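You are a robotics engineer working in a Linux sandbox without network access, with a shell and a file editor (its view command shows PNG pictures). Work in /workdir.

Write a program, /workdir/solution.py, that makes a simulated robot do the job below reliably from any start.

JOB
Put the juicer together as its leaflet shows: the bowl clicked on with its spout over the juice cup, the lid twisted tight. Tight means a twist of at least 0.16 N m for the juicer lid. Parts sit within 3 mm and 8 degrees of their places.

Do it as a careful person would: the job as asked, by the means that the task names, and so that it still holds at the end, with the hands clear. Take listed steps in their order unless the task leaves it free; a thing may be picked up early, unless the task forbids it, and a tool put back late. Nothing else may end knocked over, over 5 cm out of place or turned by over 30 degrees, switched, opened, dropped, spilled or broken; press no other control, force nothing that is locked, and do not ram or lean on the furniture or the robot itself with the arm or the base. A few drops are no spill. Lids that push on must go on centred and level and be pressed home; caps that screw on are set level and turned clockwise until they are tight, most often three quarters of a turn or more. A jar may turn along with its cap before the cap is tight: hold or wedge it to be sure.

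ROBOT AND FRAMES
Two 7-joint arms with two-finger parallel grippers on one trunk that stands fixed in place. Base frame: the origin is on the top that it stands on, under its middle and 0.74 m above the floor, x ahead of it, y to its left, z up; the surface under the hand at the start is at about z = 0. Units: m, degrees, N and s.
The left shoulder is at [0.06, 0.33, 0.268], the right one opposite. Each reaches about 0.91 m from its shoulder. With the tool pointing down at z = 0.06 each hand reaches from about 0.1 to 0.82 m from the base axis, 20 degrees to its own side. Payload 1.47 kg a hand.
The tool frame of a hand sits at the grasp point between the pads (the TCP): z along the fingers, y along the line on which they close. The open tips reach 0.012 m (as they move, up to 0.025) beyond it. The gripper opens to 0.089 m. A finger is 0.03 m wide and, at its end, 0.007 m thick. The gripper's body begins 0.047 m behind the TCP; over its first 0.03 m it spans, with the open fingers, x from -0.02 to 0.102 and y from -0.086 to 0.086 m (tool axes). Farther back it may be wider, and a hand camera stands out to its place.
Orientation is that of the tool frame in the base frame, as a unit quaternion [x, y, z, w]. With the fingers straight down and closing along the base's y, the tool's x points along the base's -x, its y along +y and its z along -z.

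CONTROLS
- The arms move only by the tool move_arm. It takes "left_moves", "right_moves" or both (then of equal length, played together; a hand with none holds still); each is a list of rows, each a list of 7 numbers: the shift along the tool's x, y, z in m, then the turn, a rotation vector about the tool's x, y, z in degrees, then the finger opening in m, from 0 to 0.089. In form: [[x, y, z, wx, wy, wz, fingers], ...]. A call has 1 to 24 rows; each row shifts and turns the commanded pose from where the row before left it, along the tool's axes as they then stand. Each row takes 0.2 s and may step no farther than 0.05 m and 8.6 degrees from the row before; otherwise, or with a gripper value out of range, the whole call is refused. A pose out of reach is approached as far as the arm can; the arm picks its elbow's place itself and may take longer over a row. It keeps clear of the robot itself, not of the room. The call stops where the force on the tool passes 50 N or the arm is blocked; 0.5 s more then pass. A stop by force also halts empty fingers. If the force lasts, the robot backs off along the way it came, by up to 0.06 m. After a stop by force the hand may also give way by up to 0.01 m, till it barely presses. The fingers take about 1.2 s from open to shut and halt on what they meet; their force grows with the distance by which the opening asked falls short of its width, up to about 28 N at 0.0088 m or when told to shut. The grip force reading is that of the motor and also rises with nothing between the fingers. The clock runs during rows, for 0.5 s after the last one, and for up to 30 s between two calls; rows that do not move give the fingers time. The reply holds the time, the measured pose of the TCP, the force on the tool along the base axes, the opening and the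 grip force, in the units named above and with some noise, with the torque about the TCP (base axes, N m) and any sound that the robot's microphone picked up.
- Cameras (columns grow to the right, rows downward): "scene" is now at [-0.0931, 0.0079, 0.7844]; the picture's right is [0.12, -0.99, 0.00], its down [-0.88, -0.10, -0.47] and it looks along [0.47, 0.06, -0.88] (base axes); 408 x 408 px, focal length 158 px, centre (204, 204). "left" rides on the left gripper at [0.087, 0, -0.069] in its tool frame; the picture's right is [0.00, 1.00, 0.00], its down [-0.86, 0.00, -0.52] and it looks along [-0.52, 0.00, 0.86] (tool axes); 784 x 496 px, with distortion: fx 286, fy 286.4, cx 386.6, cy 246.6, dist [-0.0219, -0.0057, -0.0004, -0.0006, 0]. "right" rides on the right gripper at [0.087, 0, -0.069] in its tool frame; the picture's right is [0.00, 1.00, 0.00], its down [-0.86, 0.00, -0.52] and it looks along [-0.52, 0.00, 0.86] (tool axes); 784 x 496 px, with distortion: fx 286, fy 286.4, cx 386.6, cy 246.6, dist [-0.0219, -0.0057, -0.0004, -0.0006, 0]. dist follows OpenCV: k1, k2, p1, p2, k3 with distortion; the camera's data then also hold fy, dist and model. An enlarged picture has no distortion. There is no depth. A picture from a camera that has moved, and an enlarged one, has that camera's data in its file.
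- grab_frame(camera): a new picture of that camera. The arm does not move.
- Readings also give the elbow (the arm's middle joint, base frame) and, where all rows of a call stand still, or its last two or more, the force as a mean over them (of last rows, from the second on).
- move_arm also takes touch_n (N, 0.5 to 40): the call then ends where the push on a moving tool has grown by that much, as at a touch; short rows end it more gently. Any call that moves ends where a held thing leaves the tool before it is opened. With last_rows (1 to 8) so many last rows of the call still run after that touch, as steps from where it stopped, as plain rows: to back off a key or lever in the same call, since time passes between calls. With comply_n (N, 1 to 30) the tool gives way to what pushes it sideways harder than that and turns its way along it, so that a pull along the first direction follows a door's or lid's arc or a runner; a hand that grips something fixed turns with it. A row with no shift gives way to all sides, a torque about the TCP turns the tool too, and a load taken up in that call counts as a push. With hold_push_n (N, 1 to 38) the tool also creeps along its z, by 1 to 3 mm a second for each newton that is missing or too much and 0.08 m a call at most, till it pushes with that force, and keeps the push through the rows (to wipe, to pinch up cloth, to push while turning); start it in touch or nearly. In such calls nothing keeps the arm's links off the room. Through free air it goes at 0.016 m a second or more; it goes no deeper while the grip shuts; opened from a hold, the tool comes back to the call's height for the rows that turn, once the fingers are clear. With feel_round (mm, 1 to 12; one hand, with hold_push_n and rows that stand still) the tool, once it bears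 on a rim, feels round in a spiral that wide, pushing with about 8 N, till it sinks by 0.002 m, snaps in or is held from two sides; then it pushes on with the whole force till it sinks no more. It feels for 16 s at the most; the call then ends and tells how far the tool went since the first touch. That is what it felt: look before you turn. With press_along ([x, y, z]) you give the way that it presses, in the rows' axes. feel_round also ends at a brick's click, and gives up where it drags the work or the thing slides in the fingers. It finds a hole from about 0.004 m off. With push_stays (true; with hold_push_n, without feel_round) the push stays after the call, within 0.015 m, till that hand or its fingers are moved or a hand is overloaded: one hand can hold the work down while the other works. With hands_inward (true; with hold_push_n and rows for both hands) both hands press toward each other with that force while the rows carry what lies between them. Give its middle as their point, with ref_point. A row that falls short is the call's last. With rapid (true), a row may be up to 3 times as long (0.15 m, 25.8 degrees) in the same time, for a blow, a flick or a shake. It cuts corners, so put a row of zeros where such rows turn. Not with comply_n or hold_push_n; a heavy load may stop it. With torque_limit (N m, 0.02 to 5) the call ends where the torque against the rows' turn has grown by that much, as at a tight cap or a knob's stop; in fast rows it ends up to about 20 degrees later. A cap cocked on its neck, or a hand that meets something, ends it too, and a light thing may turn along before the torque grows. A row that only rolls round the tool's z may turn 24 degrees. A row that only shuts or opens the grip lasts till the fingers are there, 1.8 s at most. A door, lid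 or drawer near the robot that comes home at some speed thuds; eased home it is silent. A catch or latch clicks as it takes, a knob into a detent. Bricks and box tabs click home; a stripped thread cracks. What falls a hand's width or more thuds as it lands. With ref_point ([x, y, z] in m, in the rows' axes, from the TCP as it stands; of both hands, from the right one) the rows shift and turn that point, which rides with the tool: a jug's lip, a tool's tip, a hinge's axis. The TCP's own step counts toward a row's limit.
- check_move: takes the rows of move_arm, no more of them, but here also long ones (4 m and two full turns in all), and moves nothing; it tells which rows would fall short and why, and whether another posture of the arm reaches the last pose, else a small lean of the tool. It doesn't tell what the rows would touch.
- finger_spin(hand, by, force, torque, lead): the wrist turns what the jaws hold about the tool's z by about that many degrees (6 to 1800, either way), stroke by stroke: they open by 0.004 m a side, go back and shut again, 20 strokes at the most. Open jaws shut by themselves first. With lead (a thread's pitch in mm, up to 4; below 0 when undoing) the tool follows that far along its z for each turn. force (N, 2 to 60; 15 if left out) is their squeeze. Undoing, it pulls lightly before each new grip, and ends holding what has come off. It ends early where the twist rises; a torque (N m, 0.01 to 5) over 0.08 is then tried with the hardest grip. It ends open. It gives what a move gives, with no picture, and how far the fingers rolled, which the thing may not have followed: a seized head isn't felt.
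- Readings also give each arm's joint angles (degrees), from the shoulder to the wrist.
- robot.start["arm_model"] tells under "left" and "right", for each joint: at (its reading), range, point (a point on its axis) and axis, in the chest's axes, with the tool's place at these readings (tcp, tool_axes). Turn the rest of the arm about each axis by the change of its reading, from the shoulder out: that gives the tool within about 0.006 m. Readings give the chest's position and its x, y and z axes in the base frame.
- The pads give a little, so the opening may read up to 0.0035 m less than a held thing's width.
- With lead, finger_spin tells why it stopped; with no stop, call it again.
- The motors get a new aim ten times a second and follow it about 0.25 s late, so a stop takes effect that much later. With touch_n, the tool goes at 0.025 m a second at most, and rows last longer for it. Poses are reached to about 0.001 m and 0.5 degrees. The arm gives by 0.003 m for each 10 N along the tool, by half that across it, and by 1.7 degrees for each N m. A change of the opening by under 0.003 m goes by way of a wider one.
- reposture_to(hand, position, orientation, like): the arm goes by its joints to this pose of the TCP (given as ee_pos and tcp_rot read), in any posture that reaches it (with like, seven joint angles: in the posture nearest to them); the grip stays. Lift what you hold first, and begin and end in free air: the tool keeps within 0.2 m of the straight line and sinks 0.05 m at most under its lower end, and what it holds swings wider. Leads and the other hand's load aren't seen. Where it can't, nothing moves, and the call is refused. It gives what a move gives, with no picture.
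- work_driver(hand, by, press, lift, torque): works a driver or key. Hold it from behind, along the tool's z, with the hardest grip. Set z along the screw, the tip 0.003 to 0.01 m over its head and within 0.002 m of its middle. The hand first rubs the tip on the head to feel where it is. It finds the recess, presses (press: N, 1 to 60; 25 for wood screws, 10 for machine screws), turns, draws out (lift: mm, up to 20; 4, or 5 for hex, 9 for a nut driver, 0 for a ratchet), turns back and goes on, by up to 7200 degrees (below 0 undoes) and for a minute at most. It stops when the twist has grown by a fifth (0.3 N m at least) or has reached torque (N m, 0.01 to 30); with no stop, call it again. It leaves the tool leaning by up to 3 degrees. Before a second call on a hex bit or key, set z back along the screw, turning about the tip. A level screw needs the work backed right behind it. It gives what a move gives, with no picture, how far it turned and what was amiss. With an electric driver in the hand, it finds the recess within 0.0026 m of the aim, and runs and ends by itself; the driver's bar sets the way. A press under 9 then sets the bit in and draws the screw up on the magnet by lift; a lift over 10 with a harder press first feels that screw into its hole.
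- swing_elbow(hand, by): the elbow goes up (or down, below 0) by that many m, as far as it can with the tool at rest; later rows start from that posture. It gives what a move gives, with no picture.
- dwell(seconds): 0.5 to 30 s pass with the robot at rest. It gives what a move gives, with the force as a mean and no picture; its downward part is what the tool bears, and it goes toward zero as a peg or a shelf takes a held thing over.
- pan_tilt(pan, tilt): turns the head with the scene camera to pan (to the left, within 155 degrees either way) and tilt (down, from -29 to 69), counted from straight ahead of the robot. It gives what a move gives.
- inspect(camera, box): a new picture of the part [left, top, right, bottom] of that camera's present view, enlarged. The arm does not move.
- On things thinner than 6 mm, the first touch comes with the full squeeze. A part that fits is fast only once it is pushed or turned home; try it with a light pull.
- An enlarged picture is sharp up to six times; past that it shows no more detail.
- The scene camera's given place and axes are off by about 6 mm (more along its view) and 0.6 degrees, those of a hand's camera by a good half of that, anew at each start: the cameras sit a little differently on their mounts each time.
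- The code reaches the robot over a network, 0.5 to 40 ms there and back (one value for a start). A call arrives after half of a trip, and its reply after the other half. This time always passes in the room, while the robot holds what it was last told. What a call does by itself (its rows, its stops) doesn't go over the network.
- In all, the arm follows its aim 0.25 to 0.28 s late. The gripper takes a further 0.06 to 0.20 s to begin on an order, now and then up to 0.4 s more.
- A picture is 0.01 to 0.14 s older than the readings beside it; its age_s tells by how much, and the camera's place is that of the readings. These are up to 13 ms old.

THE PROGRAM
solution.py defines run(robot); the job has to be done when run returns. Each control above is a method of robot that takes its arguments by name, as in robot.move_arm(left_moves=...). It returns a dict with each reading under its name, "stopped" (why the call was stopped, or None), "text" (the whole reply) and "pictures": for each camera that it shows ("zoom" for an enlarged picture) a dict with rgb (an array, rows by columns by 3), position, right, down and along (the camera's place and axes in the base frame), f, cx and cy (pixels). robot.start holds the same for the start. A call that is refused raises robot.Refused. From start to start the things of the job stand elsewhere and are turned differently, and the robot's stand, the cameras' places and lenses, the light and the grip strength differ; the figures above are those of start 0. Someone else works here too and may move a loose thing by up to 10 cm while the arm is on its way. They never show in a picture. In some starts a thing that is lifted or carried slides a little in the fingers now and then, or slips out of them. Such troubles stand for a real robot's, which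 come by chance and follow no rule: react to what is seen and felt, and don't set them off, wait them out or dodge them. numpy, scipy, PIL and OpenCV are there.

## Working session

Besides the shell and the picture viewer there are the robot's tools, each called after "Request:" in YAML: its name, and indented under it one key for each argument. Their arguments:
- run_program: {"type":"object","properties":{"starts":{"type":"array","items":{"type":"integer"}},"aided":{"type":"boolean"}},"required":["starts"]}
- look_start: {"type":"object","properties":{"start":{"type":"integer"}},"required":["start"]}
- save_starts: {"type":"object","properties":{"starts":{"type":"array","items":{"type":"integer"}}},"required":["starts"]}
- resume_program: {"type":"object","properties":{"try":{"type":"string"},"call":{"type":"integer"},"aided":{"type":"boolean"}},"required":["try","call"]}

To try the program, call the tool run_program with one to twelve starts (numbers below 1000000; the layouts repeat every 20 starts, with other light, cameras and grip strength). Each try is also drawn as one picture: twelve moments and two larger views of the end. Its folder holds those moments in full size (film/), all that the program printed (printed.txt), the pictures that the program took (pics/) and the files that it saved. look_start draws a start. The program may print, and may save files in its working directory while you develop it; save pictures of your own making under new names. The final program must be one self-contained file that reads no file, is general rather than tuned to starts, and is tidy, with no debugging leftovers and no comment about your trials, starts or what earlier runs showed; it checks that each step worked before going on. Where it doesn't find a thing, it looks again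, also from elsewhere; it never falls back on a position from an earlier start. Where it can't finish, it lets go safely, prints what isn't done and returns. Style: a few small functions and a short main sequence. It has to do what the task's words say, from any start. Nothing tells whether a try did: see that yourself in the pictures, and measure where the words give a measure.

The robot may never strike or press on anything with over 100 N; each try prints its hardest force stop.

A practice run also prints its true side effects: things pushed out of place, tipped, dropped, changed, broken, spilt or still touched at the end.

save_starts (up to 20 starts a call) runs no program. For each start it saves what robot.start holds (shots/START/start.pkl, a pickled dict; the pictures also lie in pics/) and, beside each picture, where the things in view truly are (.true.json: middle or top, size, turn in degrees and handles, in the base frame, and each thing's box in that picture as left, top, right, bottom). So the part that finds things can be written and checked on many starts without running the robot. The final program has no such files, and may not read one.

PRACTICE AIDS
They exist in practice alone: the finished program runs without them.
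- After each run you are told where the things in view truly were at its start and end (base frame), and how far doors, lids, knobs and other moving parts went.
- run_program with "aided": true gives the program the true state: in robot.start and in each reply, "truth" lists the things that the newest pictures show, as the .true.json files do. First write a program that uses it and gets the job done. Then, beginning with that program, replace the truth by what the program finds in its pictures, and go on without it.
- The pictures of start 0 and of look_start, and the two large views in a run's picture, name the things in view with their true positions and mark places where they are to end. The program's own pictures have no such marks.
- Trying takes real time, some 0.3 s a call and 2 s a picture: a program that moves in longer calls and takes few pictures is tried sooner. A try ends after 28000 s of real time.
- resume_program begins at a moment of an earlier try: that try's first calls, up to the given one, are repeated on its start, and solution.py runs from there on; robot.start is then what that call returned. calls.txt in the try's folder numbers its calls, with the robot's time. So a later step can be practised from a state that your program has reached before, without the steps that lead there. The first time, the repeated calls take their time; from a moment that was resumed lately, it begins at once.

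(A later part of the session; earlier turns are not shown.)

Request:
run_program:
  starts: [78,80,82,83,84,85,86,88,89,90,91,92]
  aided: true

```text
start 78: the program ran to its end; ended at 472 s after 304 calls; force stops 0; side effects: none; picture: runs/038_start78/film.png
truly, at the start (base frame, m): juicer base middle [0.308, 0.036, 0.066], turned -74.0 degrees; wiper cage middle [0.462, 0.439, 0.042], turned -27.0 degrees; juicer sieve middle [0.403, -0.364, 0.043], turned 130.0 degrees; auger middle [0.293, -0.429, 0.039], turned -169.0 degrees; pusher middle [0.291, 0.547, 0.042], turned -124.0 degrees; juice cup middle [0.309, 0.45, 0.037], turned 57.0 degrees; juicing bowl middle [0.292, -0.169, 0.047], turned 104.0 degrees; juicer lid middle [0.35, 0.262, 0.037], turned -88.0 degrees; juicer leaflet middle [0.546, 0.1, 0.133], turned -90.0 degrees; right juicer tray middle [0.358, -0.265, 0.006], turned -90.0 degrees; left juicer tray middle [0.358, 0.465, 0.006], turned -90.0 degrees
truly, at the end (base frame, m): juicer base middle [0.308, 0.036, 0.066], turned -74.0 degrees; wiper cage middle [0.342, 0.046, 0.142], turned -82.0 degrees; juicer sieve middle [0.342, 0.046, 0.143], turned -162.0 degrees; pusher middle [0.343, 0.045, 0.226], turned -96.0 degrees; juice cup middle [0.246, 0.017, 0.042], turned -41.0 degrees; juicing bowl middle [0.325, 0.021, 0.143], turned -74.0 degrees; juicer lid middle [0.343, 0.046, 0.211], turned 158.0 degrees; left juicer tray middle [0.358, 0.465, 0.006], turned -90.0 degrees; right juicer tray middle [0.358, -0.265, 0.006], turned -90.0 degrees
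the juice cup has left the fingers; trying again
the juice cup is in place
the juicing bowl is in place
the wiper cage is in place
the juicer sieve is in place
the auger is in place
the juicer lid has left the fingers; trying again
the juicer lid is in place
the pusher is in place

start 80: the program ran to its end; ended at 547 s after 424 calls; force stops 2, the hardest at 54 N; side effects: none; picture: runs/038_start80/film.png
truly, at the start (base frame, m): juicer base middle [0.271, -0.068, 0.066], turned -114.0 degrees; wiper cage middle [0.26, 0.393, 0.042], turned 152.0 degrees; juicer sieve middle [0.412, -0.4, 0.043], turned -85.0 degrees; auger middle [0.219, -0.237, 0.043], turned 93.0 degrees; pusher middle [0.202, 0.509, 0.042], turned 73.0 degrees; juice cup middle [0.282, 0.111, 0.033], turned 53.0 degrees; juicing bowl middle [0.378, -0.281, 0.047], turned -85.0 degrees; juicer lid middle [0.403, 0.35, 0.041], turned -90.0 degrees; juicer leaflet middle [0.496, 0.05, 0.133], turned -90.0 degrees; right juicer tray middle [0.306, -0.333, 0.006], turned -85.0 degrees
truly, at the end (base frame, m): juicer base middle [0.316, 0.03, 0.066], turned -126.0 degrees; wiper cage middle [0.26, 0.393, 0.042], turned 152.0 degrees; juicer sieve middle [0.412, -0.4, 0.043], turned -85.0 degrees; auger middle [0.219, -0.237, 0.043], turned 93.0 degrees; pusher middle [0.202, 0.509, 0.042], turned 73.0 degrees; juice cup middle [0.203, -0.089, 0.033], turned 3.0 degrees; juicing bowl middle [0.378, -0.281, 0.047], turned -85.0 degrees; juicer lid middle [0.403, 0.35, 0.041], turned -90.0 degrees; left juicer tray middle [0.308, 0.415, 0.006], turned -90.0 degrees; right juicer tray middle [0.306, -0.333, 0.006], turned -85.0 degrees
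the juicer is not where it was; trying again
the juice cup needs another grip; trying again
the juice cup needs another grip; trying again
the juice cup needs another grip; trying again
the juice cup needs another grip; trying again
the juice cup needs another grip; trying again
the juice cup needs another grip; trying again
the juice cup needs another grip; trying again
the juice cup needs another grip; trying again
the juice cup needs another grip; trying again
the juice cup needs another grip; trying again
the juice cup needs another grip; trying again
Not done: juice cup, juicing bowl, wiper cage, juicer sieve, auger, juicer lid, pusher, as the juice cup could not be put in

start 82: the program ran to its end; ended at 560 s after 384 calls; force stops 0; side effects: none; picture: runs/038_start82/film.png
truly, at the start (base frame, m): juicer base middle [0.315, 0.224, 0.066], turned 123.0 degrees; wiper cage middle [0.406, 0.594, 0.042], turned -17.0 degrees; juicer sieve middle [0.272, -0.3, 0.043], turned -91.0 degrees; auger middle [0.437, -0.142, 0.043], turned 87.0 degrees; pusher middle [0.301, 0.402, 0.042], turned 17.0 degrees; juice cup middle [0.244, 0.545, 0.037], turned 152.0 degrees; juicing bowl middle [0.257, -0.136, 0.047], turned 166.0 degrees; juicer lid middle [0.453, 0.45, 0.041], turned -90.0 degrees; juicer leaflet middle [0.546, 0.15, 0.133], turned -90.0 degrees; right juicer tray middle [0.358, -0.215, 0.006], turned -90.0 degrees; left juicer tray middle [0.358, 0.515, 0.006], turned -90.0 degrees
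truly, at the end (base frame, m): juicer base middle [0.315, 0.224, 0.066], turned 123.0 degrees; wiper cage middle [0.284, 0.205, 0.142], turned -90.0 degrees; juicer sieve middle [0.284, 0.205, 0.143], turned -48.0 degrees; pusher middle [0.283, 0.204, 0.226], turned -151.0 degrees; juice cup middle [0.368, 0.259, 0.042], turned 126.0 degrees; juicing bowl middle [0.294, 0.233, 0.143], turned 123.0 degrees; juicer lid middle [0.284, 0.204, 0.211], turned 124.0 degrees; left juicer tray middle [0.358, 0.515, 0.006], turned -90.0 degrees; right juicer tray middle [0.358, -0.215, 0.006], turned -90.0 degrees
the juice cup is in place
the juicing bowl is in place
the wiper cage is in place
the juicer sieve has left the fingers; trying again
the juicer sieve is in place
the auger is in place
the juicer lid is in place
the pusher has left the fingers; trying again
the pusher needs another grip; trying again
the pusher needs another grip; trying again
the pusher needs another grip; trying again
the pusher is in place

start 83: the program ran to its end; ended at 462 s after 305 calls; force stops 0; side effects: none; picture: runs/038_start83/film.png
truly, at the start (base frame, m): juicer base middle [0.293, 0.168, 0.066], turned -153.0 degrees; wiper cage middle [0.455, 0.528, 0.042], turned -92.0 degrees; juicer sieve middle [0.481, -0.365, 0.043], turned 144.0 degrees; auger middle [0.287, -0.423, 0.039], turned 135.0 degrees; pusher middle [0.268, 0.383, 0.042], turned 41.0 degrees; juice cup middle [0.324, 0.491, 0.037], turned 58.0 degrees; juicing bowl middle [0.321, -0.175, 0.047], turned 112.0 degrees; juicer lid middle [0.445, 0.399, 0.041], turned -92.0 degrees; juicer leaflet middle [0.546, 0.1, 0.133], turned -90.0 degrees; right juicer tray middle [0.358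, -0.265, 0.006], turned -90.0 degrees; left juicer tray middle [0.352, 0.467, 0.006], turned -92.0 degrees
truly, at the end (base frame, m): juicer base middle [0.293, 0.168, 0.066], turned -154.0 degrees; wiper cage middle [0.308, 0.135, 0.142], turned -159.0 degrees; juicer sieve middle [0.307, 0.135, 0.143], turned -140.0 degrees; pusher middle [0.309, 0.135, 0.225], turned -6.0 degrees; juice cup middle [0.265, 0.224, 0.042], turned 80.0 degrees; juicing bowl middle [0.281, 0.148, 0.143], turned -154.0 degrees; juicer lid middle [0.309, 0.135, 0.21], turned 175.0 degrees; left juicer tray middle [0.352, 0.467, 0.006], turned -92.0 degrees; right juicer tray middle [0.358, -0.265, 0.006], turned -90.0 degrees
the fingers did not close on the juice cup; trying again
the juice cup is in place
the juicing bowl is in place
the wiper cage is in place
the juicer sieve is in place
the auger is in place
the juicer lid has left the fingers; trying again
the juicer lid is in place
the pusher is in place

start 84: the program ran to its end; ended at 382 s after 248 calls; force stops 0; side effects: none; picture: runs/038_start84/film.png
truly, at the start (base frame, m): juicer base middle [0.307, 0.217, 0.066], turned -104.0 degrees; wiper cage middle [0.467, 0.528, 0.042], turned -90.0 degrees; juicer sieve middle [0.441, -0.284, 0.043], turned -95.0 degrees; auger middle [0.295, -0.354, 0.043], turned 15.0 degrees; pusher middle [0.556, 0.559, 0.038], turned -174.0 degrees; juice cup middle [0.353, 0.389, 0.037], turned -127.0 degrees; juicing bowl middle [0.23, -0.004, 0.043], turned -141.0 degrees; juicer lid middle [0.462, 0.398, 0.041], turned -90.0 degrees; juicer leaflet middle [0.546, 0.1, 0.133], turned -90.0 degrees; left juicer tray middle [0.367, 0.463, 0.006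], turned -90.0 degrees; blue striped towel middle [0.462, 0.741, 0.029], its own corners [[0.472, 0.794, 0.005], [0.425, 0.659, 0.005], [0.479, 0.704, 0.047], [0.537, 0.841, 0.014]], 21% lying open; laundry basket middle [0.253, 0.735, 0.055], turned -90.0 degrees
truly, at the end (base frame, m): juicer base middle [0.307, 0.217, 0.066], turned -104.0 degrees; wiper cage middle [0.343, 0.207, 0.142], turned -143.0 degrees; juicer sieve middle [0.343, 0.206, 0.143], turned -34.0 degrees; pusher middle [0.343, 0.207, 0.225], turned -108.0 degrees; juice cup middle [0.246, 0.232, 0.042], turned -177.0 degrees; juicing bowl middle [0.314, 0.195, 0.143], turned -103.0 degrees; juicer lid middle [0.342, 0.208, 0.21], turned 120.0 degrees; left juicer tray middle [0.367, 0.463, 0.006], turned -90.0 degrees; right juicer tray middle [0.352, -0.287, 0.006], turned -84.0 degrees
the juice cup is in place
the juicing bowl is in place
the wiper cage is in place
the juicer sieve is in place
the auger is in place
the juicer lid is in place
the pusher is in place

start 85: the program ran to its end; ended at 17 s after 15 calls; force stops 0; side effects: none; picture: runs/038_start85/film.png
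truly, at the start (base frame, m): juicer base middle [0.294, 0.204, 0.066], turned -116.0 degrees; wiper cage middle [0.408, 0.548, 0.042], turned -23.0 degrees; juicer sieve middle [0.498, -0.208, 0.043], turned -46.0 degrees; auger middle [0.327, -0.303, 0.043], turned -45.0 degrees; pusher middle [0.276, 0.513, 0.042], turned -20.0 degrees; juice cup middle [0.245, 0.382, 0.037], turned 120.0 degrees; juicing bowl middle [0.292, -0.082, 0.045], turned -30.0 degrees; juicer lid middle [0.453, 0.4, 0.041], turned -90.0 degrees; left juicer tray middle [0.358, 0.465, 0.006], turned -90.0 degrees; juicer leaflet middle [0.546, 0.1, 0.133], turned -90.0 degrees; right juicer tray middle [0.37, -0.268, 0.006], turned -89.0 degrees
truly, at the end (base frame, m): juicer base middle [0.294, 0.204, 0.066], turned -116.0 degrees; wiper cage middle [0.408, 0.548, 0.042], turned -23.0 degrees; juicer sieve middle [0.498, -0.208, 0.043], turned -46.0 degrees; auger middle [0.327, -0.303, 0.043], turned -45.0 degrees; pusher middle [0.276, 0.513, 0.042], turned -20.0 degrees; juice cup middle [0.245, 0.382, 0.037], turned 120.0 degrees; juicing bowl middle [0.292, -0.082, 0.045], turned -30.0 degrees; juicer lid middle [0.453, 0.4, 0.041], turned -90.0 degrees; left juicer tray middle [0.358, 0.465, 0.006], turned -90.0 degrees; right juicer tray middle [0.37, -0.268, 0.006], turned -89.0 degrees
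Not done: juice cup, juicing bowl, wiper cage, juicer sieve, auger, juicer lid, pusher, as the left hand did not get through

start 86: the program ran to its end; ended at 436 s after 272 calls; force stops 0; side effects: none; picture: runs/038_start86/film.png
truly, at the start (base frame, m): juicer base middle [0.25, 0.025, 0.066], turned -118.0 degrees; wiper cage middle [0.458, 0.5, 0.042], turned -90.0 degrees; juicer sieve middle [0.461, -0.4, 0.043], turned -83.0 degrees; auger middle [0.17, -0.148, 0.039], turned -14.0 degrees; pusher middle [0.563, 0.466, 0.038], turned -20.0 degrees; juice cup middle [0.381, 0.392, 0.037], turned 38.0 degrees; juicing bowl middle [0.247, -0.337, 0.047], turned -119.0 degrees; juicer lid middle [0.325, 0.239, 0.037], turned -142.0 degrees; juicer leaflet middle [0.55, 0.065, 0.133], turned -90.0 degrees; right juicer tray middle [0.353, -0.337, 0.006], turned -83.0 degrees; left juicer tray middle [0.358, 0.435, 0.006], turned -90.0 degrees
truly, at the end (base frame, m): juicer base middle [0.25, 0.025, 0.066], turned -118.0 degrees; wiper cage middle [0.282, 0.007, 0.142], turned -168.0 degrees; juicer sieve middle [0.282, 0.007, 0.143], turned -17.0 degrees; pusher middle [0.283, 0.008, 0.226], turned -136.0 degrees; juice cup middle [0.194, 0.054, 0.042], turned -19.0 degrees; juicing bowl middle [0.252, 0.002, 0.143], turned -118.0 degrees; juicer lid middle [0.282, 0.007, 0.211], turned 135.0 degrees; left juicer tray middle [0.358, 0.435, 0.006], turned -90.0 degrees; right juicer tray middle [0.353, -0.337, 0.006], turned -83.0 degrees
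the juice cup is in place
the juicing bowl is in place
the wiper cage is in place
the juicer sieve is in place
the auger is in place
the juicer lid is in place
the pusher is in place

start 88: the program ran to its end; ended at 416 s after 271 calls; force stops 0; side effects: none; picture: runs/038_start88/film.png
truly, at the start (base frame, m): juicer base middle [0.296, 0.085, 0.066], turned -35.0 degrees; wiper cage middle [0.457, 0.487, 0.042], turned -88.0 degrees; juicer sieve middle [0.307, -0.114, 0.039], turned -148.0 degrees; auger middle [0.295, -0.307, 0.043], turned 80.0 degrees; pusher middle [0.259, 0.512, 0.042], turned 145.0 degrees; juice cup middle [0.349, 0.466, 0.037], turned -171.0 degrees; juicing bowl middle [0.485, -0.3, 0.047], turned 6.0 degrees; juicer lid middle [0.455, 0.357, 0.041], turned -88.0 degrees; juicer leaflet middle [0.546, 0.05, 0.133], turned -90.0 degrees; left juicer tray middle [0.359, 0.419, 0.006], turned -88.0 degrees; right juicer tray middle [0.382, -0.315, 0.006], turned -90.0 degrees
truly, at the end (base frame, m): juicer base middle [0.296, 0.085, 0.066], turned -35.0 degrees; wiper cage middle [0.317, 0.115, 0.142], turned -155.0 degrees; juicer sieve middle [0.318, 0.115, 0.143], turned -123.0 degrees; pusher middle [0.318, 0.115, 0.226], turned -174.0 degrees; juice cup middle [0.26, 0.033, 0.042], turned 116.0 degrees; juicing bowl middle [0.319, 0.085, 0.143], turned -35.0 degrees; juicer lid middle [0.317, 0.115, 0.211], turned -163.0 degrees; right juicer tray middle [0.382, -0.315, 0.006], turned -90.0 degrees; left juicer tray middle [0.359, 0.419, 0.006], turned -88.0 degrees
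the fingers did not close on the juice cup; trying again
the juice cup is in place
the juicing bowl is in place
the wiper cage is in place
the juicer sieve is in place
the auger is in place
the juicer lid is in place
the pusher is in place

start 89: the program ran to its end; ended at 553 s after 363 calls; force stops 0; side effects: none; picture: runs/038_start89/film.png
truly, at the start (base frame, m): juicer base middle [0.299, 0.154, 0.066], turned 134.0 degrees; wiper cage middle [0.476, 0.528, 0.042], turned -90.0 degrees; juicer sieve middle [0.413, -0.362, 0.043], turned -70.0 degrees; auger middle [0.28, -0.352, 0.043], turned -79.0 degrees; pusher middle [0.348, 0.359, 0.042], turned 34.0 degrees; juice cup middle [0.304, 0.541, 0.037], turned 179.0 degrees; juicing bowl middle [0.325, -0.211, 0.047], turned -89.0 degrees; juicer lid middle [0.472, 0.398, 0.041], turned -90.0 degrees; juicer leaflet middle [0.546, 0.1, 0.133], turned -90.0 degrees; right juicer tray middle [0.358, -0.265, 0.006], turned -90.0 degrees
truly, at the end (base frame, m): juicer base middle [0.299, 0.154, 0.066], turned 134.0 degrees; wiper cage middle [0.272, 0.129, 0.142], turned -159.0 degrees; juicer sieve middle [0.271, 0.13, 0.143], turned -6.0 degrees; pusher middle [0.273, 0.129, 0.225], turned 112.0 degrees; juice cup middle [0.344, 0.199, 0.042], turned -109.0 degrees; juicing bowl middle [0.277, 0.159, 0.143], turned 134.0 degrees; juicer lid middle [0.273, 0.129, 0.21], turned 95.0 degrees; left juicer tray middle [0.376, 0.463, 0.006], turned -90.0 degrees; right juicer tray middle [0.358, -0.265, 0.006], turned -90.0 degrees
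the juice cup has left the fingers; trying again
the juice cup is in place
the juicing bowl is in place
the wiper cage is in place
the juicer sieve is in place
the auger is in place
the juicer lid is in place
the pusher has left the fingers; trying again
the pusher needs another grip; trying again
the pusher needs another grip; trying again
the pusher is in place

start 90: the program ran to its end; ended at 400 s after 250 calls; force stops 0; side effects: none; picture: runs/038_start90/film.png
truly, at the start (base frame, m): juicer base middle [0.238, 0.068, 0.066], turned 152.0 degrees; wiper cage middle [0.362, 0.596, 0.042], turned -176.0 degrees; juicer sieve middle [0.449, -0.309, 0.043], turned -88.0 degrees; auger middle [0.249, -0.14, 0.043], turned 171.0 degrees; pusher middle [0.326, 0.312, 0.038], turned -142.0 degrees; juice cup middle [0.23, 0.256, 0.033], turned -131.0 degrees; juicing bowl middle [0.421, -0.189, 0.047], turned -88.0 degrees; juicer lid middle [0.373, 0.456, 0.041], turned -88.0 degrees; juicer leaflet middle [0.492, 0.146, 0.133], turned -90.0 degrees; right juicer tray middle [0.347, -0.237, 0.006], turned -88.0 degrees
truly, at the end (base frame, m): juicer base middle [0.238, 0.068, 0.066], turned 152.0 degrees; wiper cage middle [0.22, 0.036, 0.142], turned 80.0 degrees; juicer sieve middle [0.219, 0.035, 0.143], turned -26.0 degrees; pusher middle [0.221, 0.035, 0.226], turned -160.0 degrees; juice cup middle [0.269, 0.124, 0.042], turned -71.0 degrees; juicing bowl middle [0.216, 0.066, 0.143], turned 152.0 degrees; juicer lid middle [0.221, 0.035, 0.211], turned 143.0 degrees; right juicer tray middle [0.347, -0.237, 0.006], turned -88.0 degrees; left juicer tray middle [0.276, 0.518, 0.006], turned -88.0 degrees
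the juice cup is in place
the juicing bowl is in place
the wiper cage is in place
the juicer sieve is in place
the auger is in place
the juicer lid is in place
the pusher is in place

start 91: the program ran to its end; ended at 394 s after 250 calls; force stops 0; side effects: none; picture: runs/038_start91/film.png
truly, at the start (base frame, m): juicer base middle [0.256, 0.062, 0.066], turned -56.0 degrees; wiper cage middle [0.348, 0.549, 0.042], turned 0.0 degrees; juicer sieve middle [0.555, -0.372, 0.039], turned 137.0 degrees; auger middle [0.292, -0.224, 0.043], turned 148.0 degrees; pusher middle [0.297, 0.37, 0.042], turned 84.0 degrees; juice cup middle [0.283, 0.276, 0.033], turned 77.0 degrees; juicing bowl middle [0.434, -0.219, 0.047], turned -90.0 degrees; juicer lid middle [0.453, 0.4, 0.041], turned -90.0 degrees; juicer leaflet middle [0.546, 0.1, 0.133], turned -90.0 degrees; right juicer tray middle [0.358, -0.265, 0.006], turned -90.0 degrees; left juicer tray middle [0.358, 0.465, 0.006], turned -90.0 degrees
truly, at the end (base frame, m): juicer base middle [0.256, 0.062, 0.066], turned -56.0 degrees; wiper cage middle [0.285, 0.082, 0.142], turned -79.0 degrees; juicer sieve middle [0.285, 0.082, 0.143], turned -153.0 degrees; pusher middle [0.286, 0.082, 0.225], turned 31.0 degrees; juice cup middle [0.204, 0.025, 0.042], turned -7.0 degrees; juicing bowl middle [0.276, 0.053, 0.143], turned -57.0 degrees; juicer lid middle [0.286, 0.082, 0.21], turned 102.0 degrees; left juicer tray middle [0.358, 0.465, 0.006], turned -90.0 degrees; right juicer tray middle [0.358, -0.265, 0.006], turned -90.0 degrees
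the juice cup is in place
the juicing bowl is in place
the wiper cage is in place
the juicer sieve is in place
the auger is in place
the juicer lid is in place
the pusher is in place

start 92: the program ran to its end; ended at 438 s after 273 calls; force stops 0; side effects: none; picture: runs/038_start92/film.png
truly, at the start (base frame, m): juicer base middle [0.293, 0.13, 0.066], turned 161.0 degrees; wiper cage middle [0.458, 0.53, 0.042], turned -90.0 degrees; juicer sieve middle [0.485, -0.277, 0.043], turned 114.0 degrees; auger middle [0.322, -0.326, 0.043], turned 78.0 degrees; pusher middle [0.402, 0.291, 0.038], turned 164.0 degrees; juice cup middle [0.346, 0.377, 0.037], turned -73.0 degrees; juicing bowl middle [0.283, -0.167, 0.047], turned 170.0 degrees; juicer lid middle [0.453, 0.4, 0.041], turned -90.0 degrees; right juicer tray middle [0.352, -0.278, 0.006], turned -95.0 degrees; juicer leaflet middle [0.546, 0.1, 0.133], turned -90.0 degrees
truly, at the end (base frame, m): juicer base middle [0.293, 0.13, 0.066], turned 161.0 degrees; wiper cage middle [0.281, 0.096, 0.142], turned -157.0 degrees; juicer sieve middle [0.281, 0.096, 0.143], turned -167.0 degrees; pusher middle [0.282, 0.095, 0.226], turned 120.0 degrees; juice cup middle [0.314, 0.191, 0.042], turned 85.0 degrees; juicing bowl middle [0.271, 0.125, 0.143], turned 161.0 degrees; juicer lid middle [0.281, 0.096, 0.211], turned 121.0 degrees; left juicer tray middle [0.358, 0.465, 0.006], turned -90.0 degrees; right juicer tray middle [0.352, -0.278, 0.006], turned -95.0 degrees
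the juice cup is in place
the juicing bowl is in place
the wiper cage is in place
the fingers did not close on the juicer sieve; trying again
the juicer sieve is in place
the auger is in place
the juicer lid is in place
the pusher is in place
```

```bash
cd /workdir && cat src/c_vision.py src/d_find.py
```

```text
# ---------------------------------------------------------------- pictures

WHITE = np.array([1.037, 1.0, 0.944])       # the colour of white things that the tints are reckoned for


def white_balance(picture):
    """The gains that take a camera's colour cast out, judged by the whitest things in a wide picture."""
    pixels = cv2.blur(picture["rgb"].astype("f4") / 255, (3, 3)).reshape(-1, 3)
    pixels = pixels[pixels.max(1) < 0.97]
    white = np.median(pixels[pixels.min(1) >= np.percentile(pixels.min(1), 90)], 0)
    return (WHITE * white.mean() / white).astype("f4")


class View:
    """An enlarged picture with its camera, corrected for its colour cast and for how it sits on its mount."""

    def __init__(self, picture, gains, mount=np.zeros(6)):
        self.f, self.gains = picture["f"], gains
        self.centre = np.array([picture["cx"], picture["cy"]]) - 0.5
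        self.image = cv2.GaussianBlur(np.sqrt(picture["rgb"].astype("f4") / 255), (0, 0), 1.0)
        self.open = np.ones(self.image.shape[:2], "u1")
        axes = np.array([picture[name] for name in ("right", "down", "along")]).T
        self.nominal = pose_of(*picture["position"], Rotation.from_matrix(axes).as_rotvec())
        self.set_mount(mount)

    def set_mount(self, mount):
        self.camera = self.nominal @ pose_of(*mount[:3], mount[3:])
        self.eye = self.camera[:3, 3]

    def project(self, points):
        seen = (points - self.eye) @ self.camera[:3, :3]
        return self.centre + self.f * seen[..., :2] / np.maximum(seen[..., 2:], 0.01)

    def scale(self, points):
        """The length that one pixel covers at these points."""
        return (points - self.eye) @ self.camera[:3, 2] / self.f

    def cover(self, points, margin=0.0):
        """Marks what lies within the outline of these points as hidden."""
        border = cv2.convexHull(np.clip(self.project(points), -1e4, 1e4).astype("i4"))
        cv2.fillConvexPoly(self.open, border, 0)
        cv2.polylines(self.open, [border], True, 0, 1 + int(2 * margin / max(1e-4, self.scale(points).mean())))

    def cells(self, pixels):
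        """The rows and columns of the pixels, and whether they are in sight."""
        columns, rows = np.moveaxis(np.clip(pixels + 0.5, 0, np.array(self.open.shape[::-1]) - 1).astype(int), -1, 0)
        inside = (columns > 2) & (rows > 2) & (columns < self.open.shape[1] - 3) & (rows < self.open.shape[0] - 3)
        return rows, columns, inside & (self.open[rows, columns] > 0)

    @cached_property
    def tints(self):
        """For each colour of the things, how much each pixel and its neighbours look like it."""
        image = self.gains * self.image ** 2 + 0.02
        warm, yellow = np.log(image[..., 0] / image[..., 1]), np.log(image[..., 1] / image[..., 2])
        dark = np.log(np.percentile(image.mean(-1), 90) / image.mean(-1))
        tints = {"green": ramp(warm, 0.05, -0.03) * ramp(yellow, 0.0, 0.08),
                 "yellow": ramp(yellow, 0.15, 0.3) * ramp(warm - 0.22 * yellow, 0.12, 0.06) * ramp(warm, -0.05, 0.02),
                 "orange": ramp(warm, 0.3, 0.45) * ramp(yellow, 0.4, 0.7),
                 "brown": ramp(warm, 0.3, 0.45) * ramp(dark, 0.4, 0.9),
                 "dark": ramp(dark, 0.5, 1.1),
                 "white": ramp(dark, 0.7, 0.3) * ramp(yellow, 0.35, 0.2)}
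        return {name: cv2.blur(cv2.dilate(tint, np.ones((3, 3))), (3, 3)) for name, tint in tints.items()}

    @cached_property
    def edge_distances(self):
        """For each of 8 directions, the distance in pixels to the nearest edge that runs that way."""
        dx, dy = (cv2.Sobel(self.image, -1, *order, scale=1000 / 8).astype("i2") for order in ((1, 0), (0, 1)))
        edges = cv2.Canny(dx, dy, 7, 14, L2gradient=True) > 0
        dx, dy = dx.astype("f4"), dy.astype("f4")
        runs = np.arctan2(-2 * (dx * dy).sum(-1), (dy * dy - dx * dx).sum(-1))
        return np.array([cv2.distanceTransform((~edges | (np.cos(runs - k * np.pi / 4) < 0.8)).astype("u1"), cv2.DIST_L2, 3)
                         for k in range(8)])

    def sample(self, pixels):
        return cv2.remap(self.image, pixels.astype("f4"), None, cv2.INTER_LINEAR, borderMode=cv2.BORDER_REPLICATE)


def ring_points(count, radius, z, y=0.0, x=0.0):
    """Points along a level circle, each followed by its tangent."""
    angles = np.linspace(0, 2 * np.pi, max(3, int(count)), endpoint=False)
    c, s = np.cos(angles), np.sin(angles)
    return np.c_[x + radius * c, y + radius * s, z + 0 * c, -s, c, 0 * c]


def line_points(count, start, end):
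    """Points along straight edges, each followed by its tangent."""
    count = max(1, int(count))
    along = (end - start)[..., None, :]
    points = start[..., None, :] + along * (np.arange(count)[:, None] + 0.5) / count
    return np.concatenate([points, 0 * points + unit(along)], -1)


def rod_edges(eyes, start, end, start_radius, end_radius):
    """The two edges that a round wall shows to each eye."""
    axis = unit(end - start)
    along = (eyes - start) @ axis[:, None]
    toward = eyes - start - along * axis
    radius = start_radius + (end_radius - start_radius) * along / np.linalg.norm(end - start)
    cosine = np.clip(radius / np.linalg.norm(toward, axis=-1, keepdims=True), -1, 1)
    for side in (1, -1):
        out = cosine * unit(toward) + side * np.sqrt(1 - cosine ** 2) * np.cross(axis, unit(toward))
        yield start + start_radius * out, end + end_radius * out


def hidden(points, eyes, tubes):
    """Which points a part's own tubes hide from each eye; all in the part's frame."""
    (x, y, z), (dx, dy, dz) = np.moveaxis(points, -1, 0), np.moveaxis(eyes[..., None, :] - points + 1e-9, -1, 0)
    a, b, c = dx * dx + dy * dy, x * dx + y * dy, x * x + y * y
    behind = np.zeros(dx.shape, bool)
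    for outer, inner, bottom, top in tubes:
        ends = np.clip([(bottom - z) / dz, (top - z) / dz], 0, 1)
        t = np.array([np.clip(-b / a, ends.min(0), ends.max(0)), *ends])
        squares = (a * t + 2 * b) * t + c
        behind |= (squares[0] < (outer - 0.0003) ** 2) & (squares.max(0) > (inner + 0.0003) ** 2) & (abs(t[1] - t[2]) > 1e-3)
    return behind


def outline(shape, eyes, spacing, count=0):
    """For each eye, a shape's edge points with their tangents, and which of them can be seen."""
    edges = [ring_points(count or max(0.024, 2 * np.pi * ring[0]) / spacing + 3, *ring) for ring in shape.rings]
    for start, end in np.reshape(shape.lines, (-1, 2, 3)):
        edges.append(line_points(np.linalg.norm(end - start) / spacing, start, end))
    for start, end, *radii in shape.rods:
        start, end = np.array([start, end])
        edges += [line_points(np.linalg.norm(end - start) / spacing, *edge) for edge in rod_edges(eyes, start, end, *radii)]
    edges = np.concatenate([np.broadcast_to(some, eyes.shape[:-1] + some.shape[-2:]) for some in edges], -2)
    return edges, ~hidden(edges[..., :3], eyes, shape.tubes)


def match(view, shape, pose, reach):
    """Pairs the shape's edge points with edges of the picture within reach of them."""
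    edges, seen = outline(shape, apply(inv(pose), view.eye[None])[0], 0.003)
    points = apply(pose, edges[:, :3])
    pixels = view.project(points)
    keep = seen & view.cells(pixels)[2]
    if keep.sum() < 10:
        return np.zeros((0, 9))
    edges, points, pixels = edges[keep], points[keep], pixels[keep]
    normals = (view.project(points + 1e-4 * edges[:, 3:] @ pose[:3, :3].T) - pixels)[:, ::-1] * [1, -1]
    normals /= np.linalg.norm(normals, axis=1, keepdims=True)
    scale = view.scale(points)
    width = max(2.0, reach / np.median(scale))
    offsets = span(np.ceil(width) + 1, 0.5)
    profiles = view.sample(pixels[:, None] + offsets[:, None] * normals[:, None])
    slopes = np.linalg.norm(profiles[:, 2:] - profiles[:, :-2], axis=-1)
    before, here, after, offsets = slopes[:, :-2], slopes[:, 1:-1], slopes[:, 2:], offsets[2:-2]
    peaks = here * (here >= after) * (here > before) * np.exp(-(offsets / width) ** 2)
    best = np.arange(len(peaks)), peaks.argmax(1)
    shift = offsets[best[1]] + 0.25 * (before - after)[best] / np.minimum((before - 2 * here + after)[best], -1e-9)
    shift = np.where(peaks[best] > 0.004, shift, 1e3)
    return np.c_[edges[:, :3], pixels + shift[:, None] * normals, normals * scale[:, None], here[best], scale]


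def pivot(pose, height):
    """A level frame at a point this far up a part's axis."""
    return pose_of(*(pose[..., :3, 3] + height * pose[..., :3, 2]).T)


def nudged(pose, change, frame):
    """The pose shifted by change[:3] and turned by change[3:6] in this frame."""
    return frame @ pose_of(*change.T[:3], change[..., 3:6]) @ inv(frame) @ pose


def misfits(view, pose, pairs):
    return ((view.project(apply(pose, pairs[:, :3])) - pairs[:, 3:5]) * pairs[:, 5:7]).sum(1)


def in_place(shape, view, pose):
    """Which of the shape's edge points have an edge of the picture right by them."""
    return abs(misfits(view, pose, match(view, shape, pose, 0.0008))) < 0.0005


def descend(residuals, x, spread, scale):
    """A few robust Gauss-Newton steps; spread is how far from zero each unknown is expected to be."""
    for _ in range(4):
        now = residuals(x)
        slopes = np.transpose([(residuals(x + step) - now) / 1e-6 for step in 1e-6 * np.eye(len(x))])
        weighted = slopes.T / (1 + (now / scale) ** 2) / 0.001 ** 2
        x = x - np.linalg.solve(weighted @ slopes + np.diag(spread ** -2.0), weighted @ now + x / spread ** 2)
    return x


def fit(shape, view, pose, spread, frame=None):
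    """Refines a pose by the edges in a view; also gives the share of the edges that were found in place."""
    change, frame = np.zeros(6), pivot(pose, shape.height) if frame is None else frame
    for reach in (0.0015, 0.0015, 0.001, 0.0008):
        pairs = match(view, shape, nudged(pose, change, frame), reach)
        change = descend(lambda x: misfits(view, nudged(pose, x, frame), pairs), change, np.array(spread), 0.3 * reach)
    pose = nudged(pose, change, frame)
    return pose, (abs(misfits(view, pose, pairs)) < 0.0005).sum() / (len(pairs) + 10)


def contrast(view, poses, dark, light):
    """For each pose, how much darker the edge points of one shape show than those of the other."""
    eyes, levels, in_sight = apply(inv(poses), view.eye[None])[:, 0], [], True
    for shape in (dark, light):
        edges, seen = outline(shape, eyes, 0.002, 48)
        pixels = view.project(apply(poses, edges[..., :3]))
        levels.append(view.sample(pixels).mean(-1) + 0.05)
        in_sight = in_sight & seen & view.cells(pixels)[2]
    return (np.clip(np.log(levels[1] / levels[0]), -0.3, 0.3) * in_sight).sum(1) / (in_sight.sum(1) + 10)


# ---------------------------------------------------------------- finding things

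TABLE = (0.29, 0.08), (0.35, 0.66)      # middle and half size of the area that is searched
SURE_SCORE, FAIR_SCORE, LEAST_SCORE, LEAST_SHARE = 0.5, 0.43, 0.35, 0.5
COARSE, FINE = (0.006, 0.002), (0.004, 0.0012)          # first and last tolerance of a search
FLAT, TUMBLED = (1, 1, 0.15, 0, 0, 1), (1,) * 6
STANDING = (0.007, 0.007, 0.002, 1e-4, 1e-4, 0.1)       # how far a thing may be off: three shifts, three turns
ASKEW = (0.007, 0.007, 0.003, 0.05, 0.05, 0.1)
GRIPPED = (0.004, 1e-4, 0.005, 0.001, 0.15, 0.001)
PINCHED = (0.004, 0.0007, 0.005, 0.025, 0.15, 0.05)
GUIDING = (0.004, 0.004, 0.001, 0.003, 0.003, 0.02)
SEATED = (0.002, 0.002, 0.003, 0.08, 0.08, 0.05)


def tint_score(shape, views, poses, occlude):
    """For each pose, the share of the shape's marks that show their colour, less where it shows all round too."""
    points = np.vstack([ring_points(3 + 100 * ring[0], *ring)[:, :3] for _, *ring in shape.marks])
    middles = apply(poses, np.array([[0, 0, shape.height / 2]]))
    halo = ring_points(10, np.hypot(shape.height / 2, abs(points[:, :2]).max()) + 0.012, 0)[:, :3]
    shown, count = 0.0, 0.3 * len(points)
    for view in views:
        tint = view.tints[shape.marks[0][0]]
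        rows, columns, seen = view.cells(view.project(middles + halo @ view.camera[:3, :3].T))
        around = (tint[rows, columns] * seen).mean(1, keepdims=True)
        rows, columns, seen = view.cells(view.project(apply(poses, points)))
        if occlude:
            seen &= ~hidden(points, apply(inv(poses), view.eye[None])[:, 0], shape.tubes)
        shown, count = shown + (tint[rows, columns] * (1 - around) * seen).sum(1), count + seen.sum(1)
    return 1.2 * shown / count


def edge_score(shape, view, poses, tolerance):
    """For each pose, the share of the shape's edges that lie near such an edge of the picture, clutter aside."""
    edges, seen = outline(shape, apply(inv(poses), view.eye[None])[:, 0], shape.height / 5)
    points = apply(poses, edges[..., :3])
    pixels = view.project(points)
    ahead = view.project(apply(poses, edges[..., :3] + 1e-4 * edges[..., 3:])) - pixels
    runs = np.round(np.arctan2(ahead[..., 1], ahead[..., 0]) * 8 / np.pi).astype(int)
    rows, columns, inside = view.cells(pixels)
    along, across = (1 / (1 + (view.edge_distances[(runs + k) % 8, rows, columns] * view.scale(points) / tolerance) ** 2)
                     for k in (0, 4))
    seen, count = seen & inside, seen.sum(1)
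    return np.maximum(0, ((along - 0.6 * across) * seen).sum(1)) / (0.55 * seen.sum(1) + 0.45 * count + 1)


def score(shape, views, poses, tolerance=0.002):
    """How well each pose explains the views: about 0.6 where a thing shows clearly."""
    edges = np.linalg.norm([edge_score(shape, view, poses, tolerance) for view in views], 3, axis=0)
    return edges * (0.1 + tint_score(shape, views, poses, True))


def jittered(shape, poses, sizes, frame=None):
    """The poses shifted and turned at random by about these six sizes, some also spun about their axis."""
    spins = RANDOM.uniform(-np.pi, np.pi, len(poses)) * RANDOM.choice([0, 0.03, 1], len(poses)) * bool(shape.rings)
    frame = pivot(poses, shape.height / 2) if frame is None else frame
    return nudged(poses, RANDOM.normal(size=(len(poses), 6)) * sizes, frame) @ spin(spins)


def leading(poses, values, count, cell):
    """The poses of highest value, no two of them in the same cell."""
    poses = poses[np.argsort(-values)]
    _, firsts = np.unique(np.round(poses[:, :3, 3] / cell) @ [1e8, 1e4, 1], return_index=True)
    return poses[np.sort(firsts)[:count]]


def search(shape, views, poses, free, tolerances=COARSE, frame=None):
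    """The best pose near the given ones, and its score; free weighs the shifts and turns that are tried."""
    if len(poses) > 5000:
        poses = leading(poses, tint_score(shape, views, poses, False), 3000, 0.008)
    for tolerance, keep in zip(np.geomspace(*tolerances, 8), (150, 90, 50, 30, 20, 12, 8, 5)):
        best = leading(poses, score(shape, views, poses, tolerance), keep, 0.5 * tolerance)
        sizes = 0.5 * tolerance * np.multiply(free, [1, 1, 1, *[2 / shape.height] * 3])
        poses = np.concatenate([best, jittered(shape, np.repeat(best, 3 + 200 // keep, 0), sizes, frame)])
    scores = score(shape, views, poses, tolerances[1])
    return poses[scores.argmax()], scores.max()


def aligned(pose, like):
    """A pose, spun about its axis to be nearest to another."""
    return pose @ spin(-yaw_of(inv(like) @ pose))


def measure(name, shape, view, expected, spread, frame=None, restarts=0):
    """A part's pose in a close view, and the share of its edges in place; spread tells how it may have moved."""
    free, starts = np.minimum(1, np.divide(spread, [0.002] * 3 + [0.05] * 3)), [expected]
    for wide, tolerance in ((0.5, 0.0015), (2, 0.004)):
        seeds = jittered(shape, np.tile(expected, (1000, 1, 1)), np.multiply(spread, wide), frame)
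        found, _ = search(shape, [view], seeds, free, (tolerance, 0.0008), frame)
        starts.append(found if name == BASE else aligned(found, expected))
    fits = [fit(shape, view, start, spread, frame) for start in starts]
    pose, share = max(fits, key=lambda found: found[1] + 0.02 * (found is fits[0]))
    near = np.minimum(spread, [0.001] * 3 + [0.012] * 3)
    for turn in range(restarts):        # edges that lie side by side are easily taken for each other
        if share < 0.85:
            start = nudged((pose, expected)[turn % 2], RANDOM.normal(size=6) * near, pivot(pose, shape.height))
            pose, share = max((pose, share), fit(shape, view, start, spread, frame), key=lambda found: found[1])
    return headed(view, pose, 25 * DEG) if name == BOWL else pose, share


def headed(view, pose, reach):
    """The bowl's pose, spun by up to this angle to where its dark spout and handle stand out best."""
    poses = pose @ spin(span(reach, 0.25 * DEG))
    within, beside = (Shape(0, [], [], [], [(*ends, radius + more, radius + more) for *ends, radius in FITTINGS])
                      for more in (-0.0015, 0.0015))
    return poses[contrast(view, poses, within, beside).argmax()]


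def right_way_round(shape, view, pose):
    """The pose, or the one with the ends swapped where that has clearly more edges in place."""
    swapped, _ = fit(shape, view, pose @ pose_of(z=shape.height) @ DOWN, ASKEW)
    votes = [np.where(in_place(shape, view, one), 1, -2.5).sum() for one in (pose, swapped)]
    return swapped if votes[1] > votes[0] + 5 else pose


def cage_is_empty(view, seat):
    """Whether the orange inside of the cage's rim shows, which the sieve would hide."""
    points = ring_points(60, 0.0445, 0.069)[:, :3]
    rows, columns, seen = view.cells(view.project(apply(seat, points)))
    seen &= ~hidden(points, apply(inv(seat), view.eye[None])[0], SHAPES[CAGE].tubes)
    return (view.tints["orange"][rows, columns] * seen).sum() > 0.72 * seen.sum()


def leaning_sieve(view, seat):
    """The sieve's pose in the cage, where its mesh stands out best from its dark bands; its foot may be off centre."""
    sieve = SHAPES[SIEVE]
    bands = replace(sieve, rods=(), rings=[(0.0415, 0.078), (0.04, 0.0715), (0.026, 0.007)])
    mesh = replace(sieve, rods=(), rings=[(0.0385, 0.078), (0.0395, 0.0665), (0.027, 0.012)])
    poses, top = np.tile(seat, (3000, 1, 1)), pivot(seat, sieve.height)
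    for shift, tilt in ((0.001, 0.13), (0.0007, 0.02), (0.0004, 0.01)):
        poses = nudged(poses, RANDOM.normal(size=(len(poses), 6)) * [shift, shift, 0, tilt, tilt, 0], top)
        poses = raised(poses, seat[2, 3] - apply(poses, hull(SIEVE))[..., 2].min(-1))
        poses = np.repeat(poses[np.argsort(-contrast(view, poses, bands, mesh))[:30]], 20, 0)
    return poses[0]


def resting(name, tilt):
    """The poses, spun about its axis, of a part that rests on the table over the origin with this tilt."""
    poses = lean(tilt) @ pose_of(z=-SHAPES[name].height / 2) @ TURNS
    return raised(poses, -apply(poses, hull(name))[..., 2].min(-1))


def strewn(stances, middle, reach, count):
    """Random poses in these stances within reach (x, y) of the middle, with any heading."""
    x, y, heading = RANDOM.uniform(-1, 1, (3, count))
    return pose_of(middle[0] + reach[0] * x, middle[1] + reach[1] * y) @ spin(np.pi * heading) @ np.resize(stances, (count, 4, 4))


def search_around(name, views, pose, tolerances):
    """The best pose and score of a thing that is about there, in about that stance."""
    shape = SHAPES[name]
    return search(shape, views, jittered(shape, np.tile(pose, (300, 1, 1)), 0.004 * np.array(FLAT)), FLAT, tolerances)


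def search_table(name, views, area, tolerances):
    """For each stance of a part, the likeliest first: its best pose in an area, and the score less a toll for being unlikely."""
    steepest = 100 * DEG if name in (CUP, BOWL, CAGE) else np.pi
    count = int(np.clip(4e5 * np.prod(area[1]), 2000, 50000))
    for tilts, toll in (([0.0], 0.0), ([SHAPES[name].lying], 0.02), ([steepest], 0.04), (np.linspace(0, steepest, 40), 0.1)):
        poses = strewn(raised(np.array([resting(name, tilt) for tilt in tilts]), 0.002), *area, count)
        pose, value = search(SHAPES[name], views, poses, TUMBLED if len(tilts) > 1 else FLAT, tolerances)
        yield pose, value - toll


def find_leaflet(views):
    """The leaflet's pose and score: roughly by all views, then by those from the hands, which are truer."""
    shape, free = SHAPES[LEAFLET], np.array([1, 1, 0, 0, 0, 0.5])
    x, y, heading = RANDOM.uniform(-1, 1, (3, 4000))
    pose, _ = search(shape, views, pose_of(0.52 + 0.15 * x, 0.1 + 0.25 * y) @ spin(0.15 * heading), free)
    return search(shape, views[1:], jittered(shape, np.tile(pose, (500, 1, 1)), 0.008 * free), free)


def reconcile(views, poses):
    """The camera's mount and the base's pose that suit all views, in each of which the base was found."""
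    shape = SHAPES[BASE]
    start = upright(poses[score(shape, views, np.array(poses), 0.004).argmax()])
    headings = yaw_of(start) + span(3 * DEG, 0.2 * DEG)
    heading = max(headings, key=lambda heading: sum(in_place(shape, view, facing(pose, heading)).sum() for view, pose in zip(views, poses)))
    start, *poses = [facing(pose, heading) for pose in (start, *poses)]
    spread = np.array([0.02, 0.02, 1e-6, 1e-6, 1e-6, 0.1] + [0.004] * 3 + [0.4 * DEG] * 3)
    x = np.zeros(12)
    for scale in (0.004, 0.0005, 0.0003, 0.0003):
        pairs = [match(view, shape, pose, 0.001) for view, pose in zip(views, poses)]

        def residuals(x):
            for view in views:
                view.set_mount(x[6:])
            return np.concatenate([misfits(view, nudged(start, x, pivot(start, 0)), some) for view, some in zip(views, pairs)])

        x = descend(residuals, x, spread, scale)
        poses = [nudged(start, x, pivot(start, 0))] * len(views)
    return x[6:], poses[0], np.mean(abs(residuals(x)) < 0.0005)


def calibrate(views, poses):
    """Like reconcile, but finds the base anew in each view as the mount gets better known."""
    results = []
    for _ in range(3):
        results.append(reconcile(views, poses))
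        mount, pose, share = max(results, key=lambda result: result[2])
        for view in views:
            view.set_mount(mount)
        poses = [measure(BASE, SHAPES[BASE], view, pose, STANDING)[0] for view in views]
    return mount, pose, share
```

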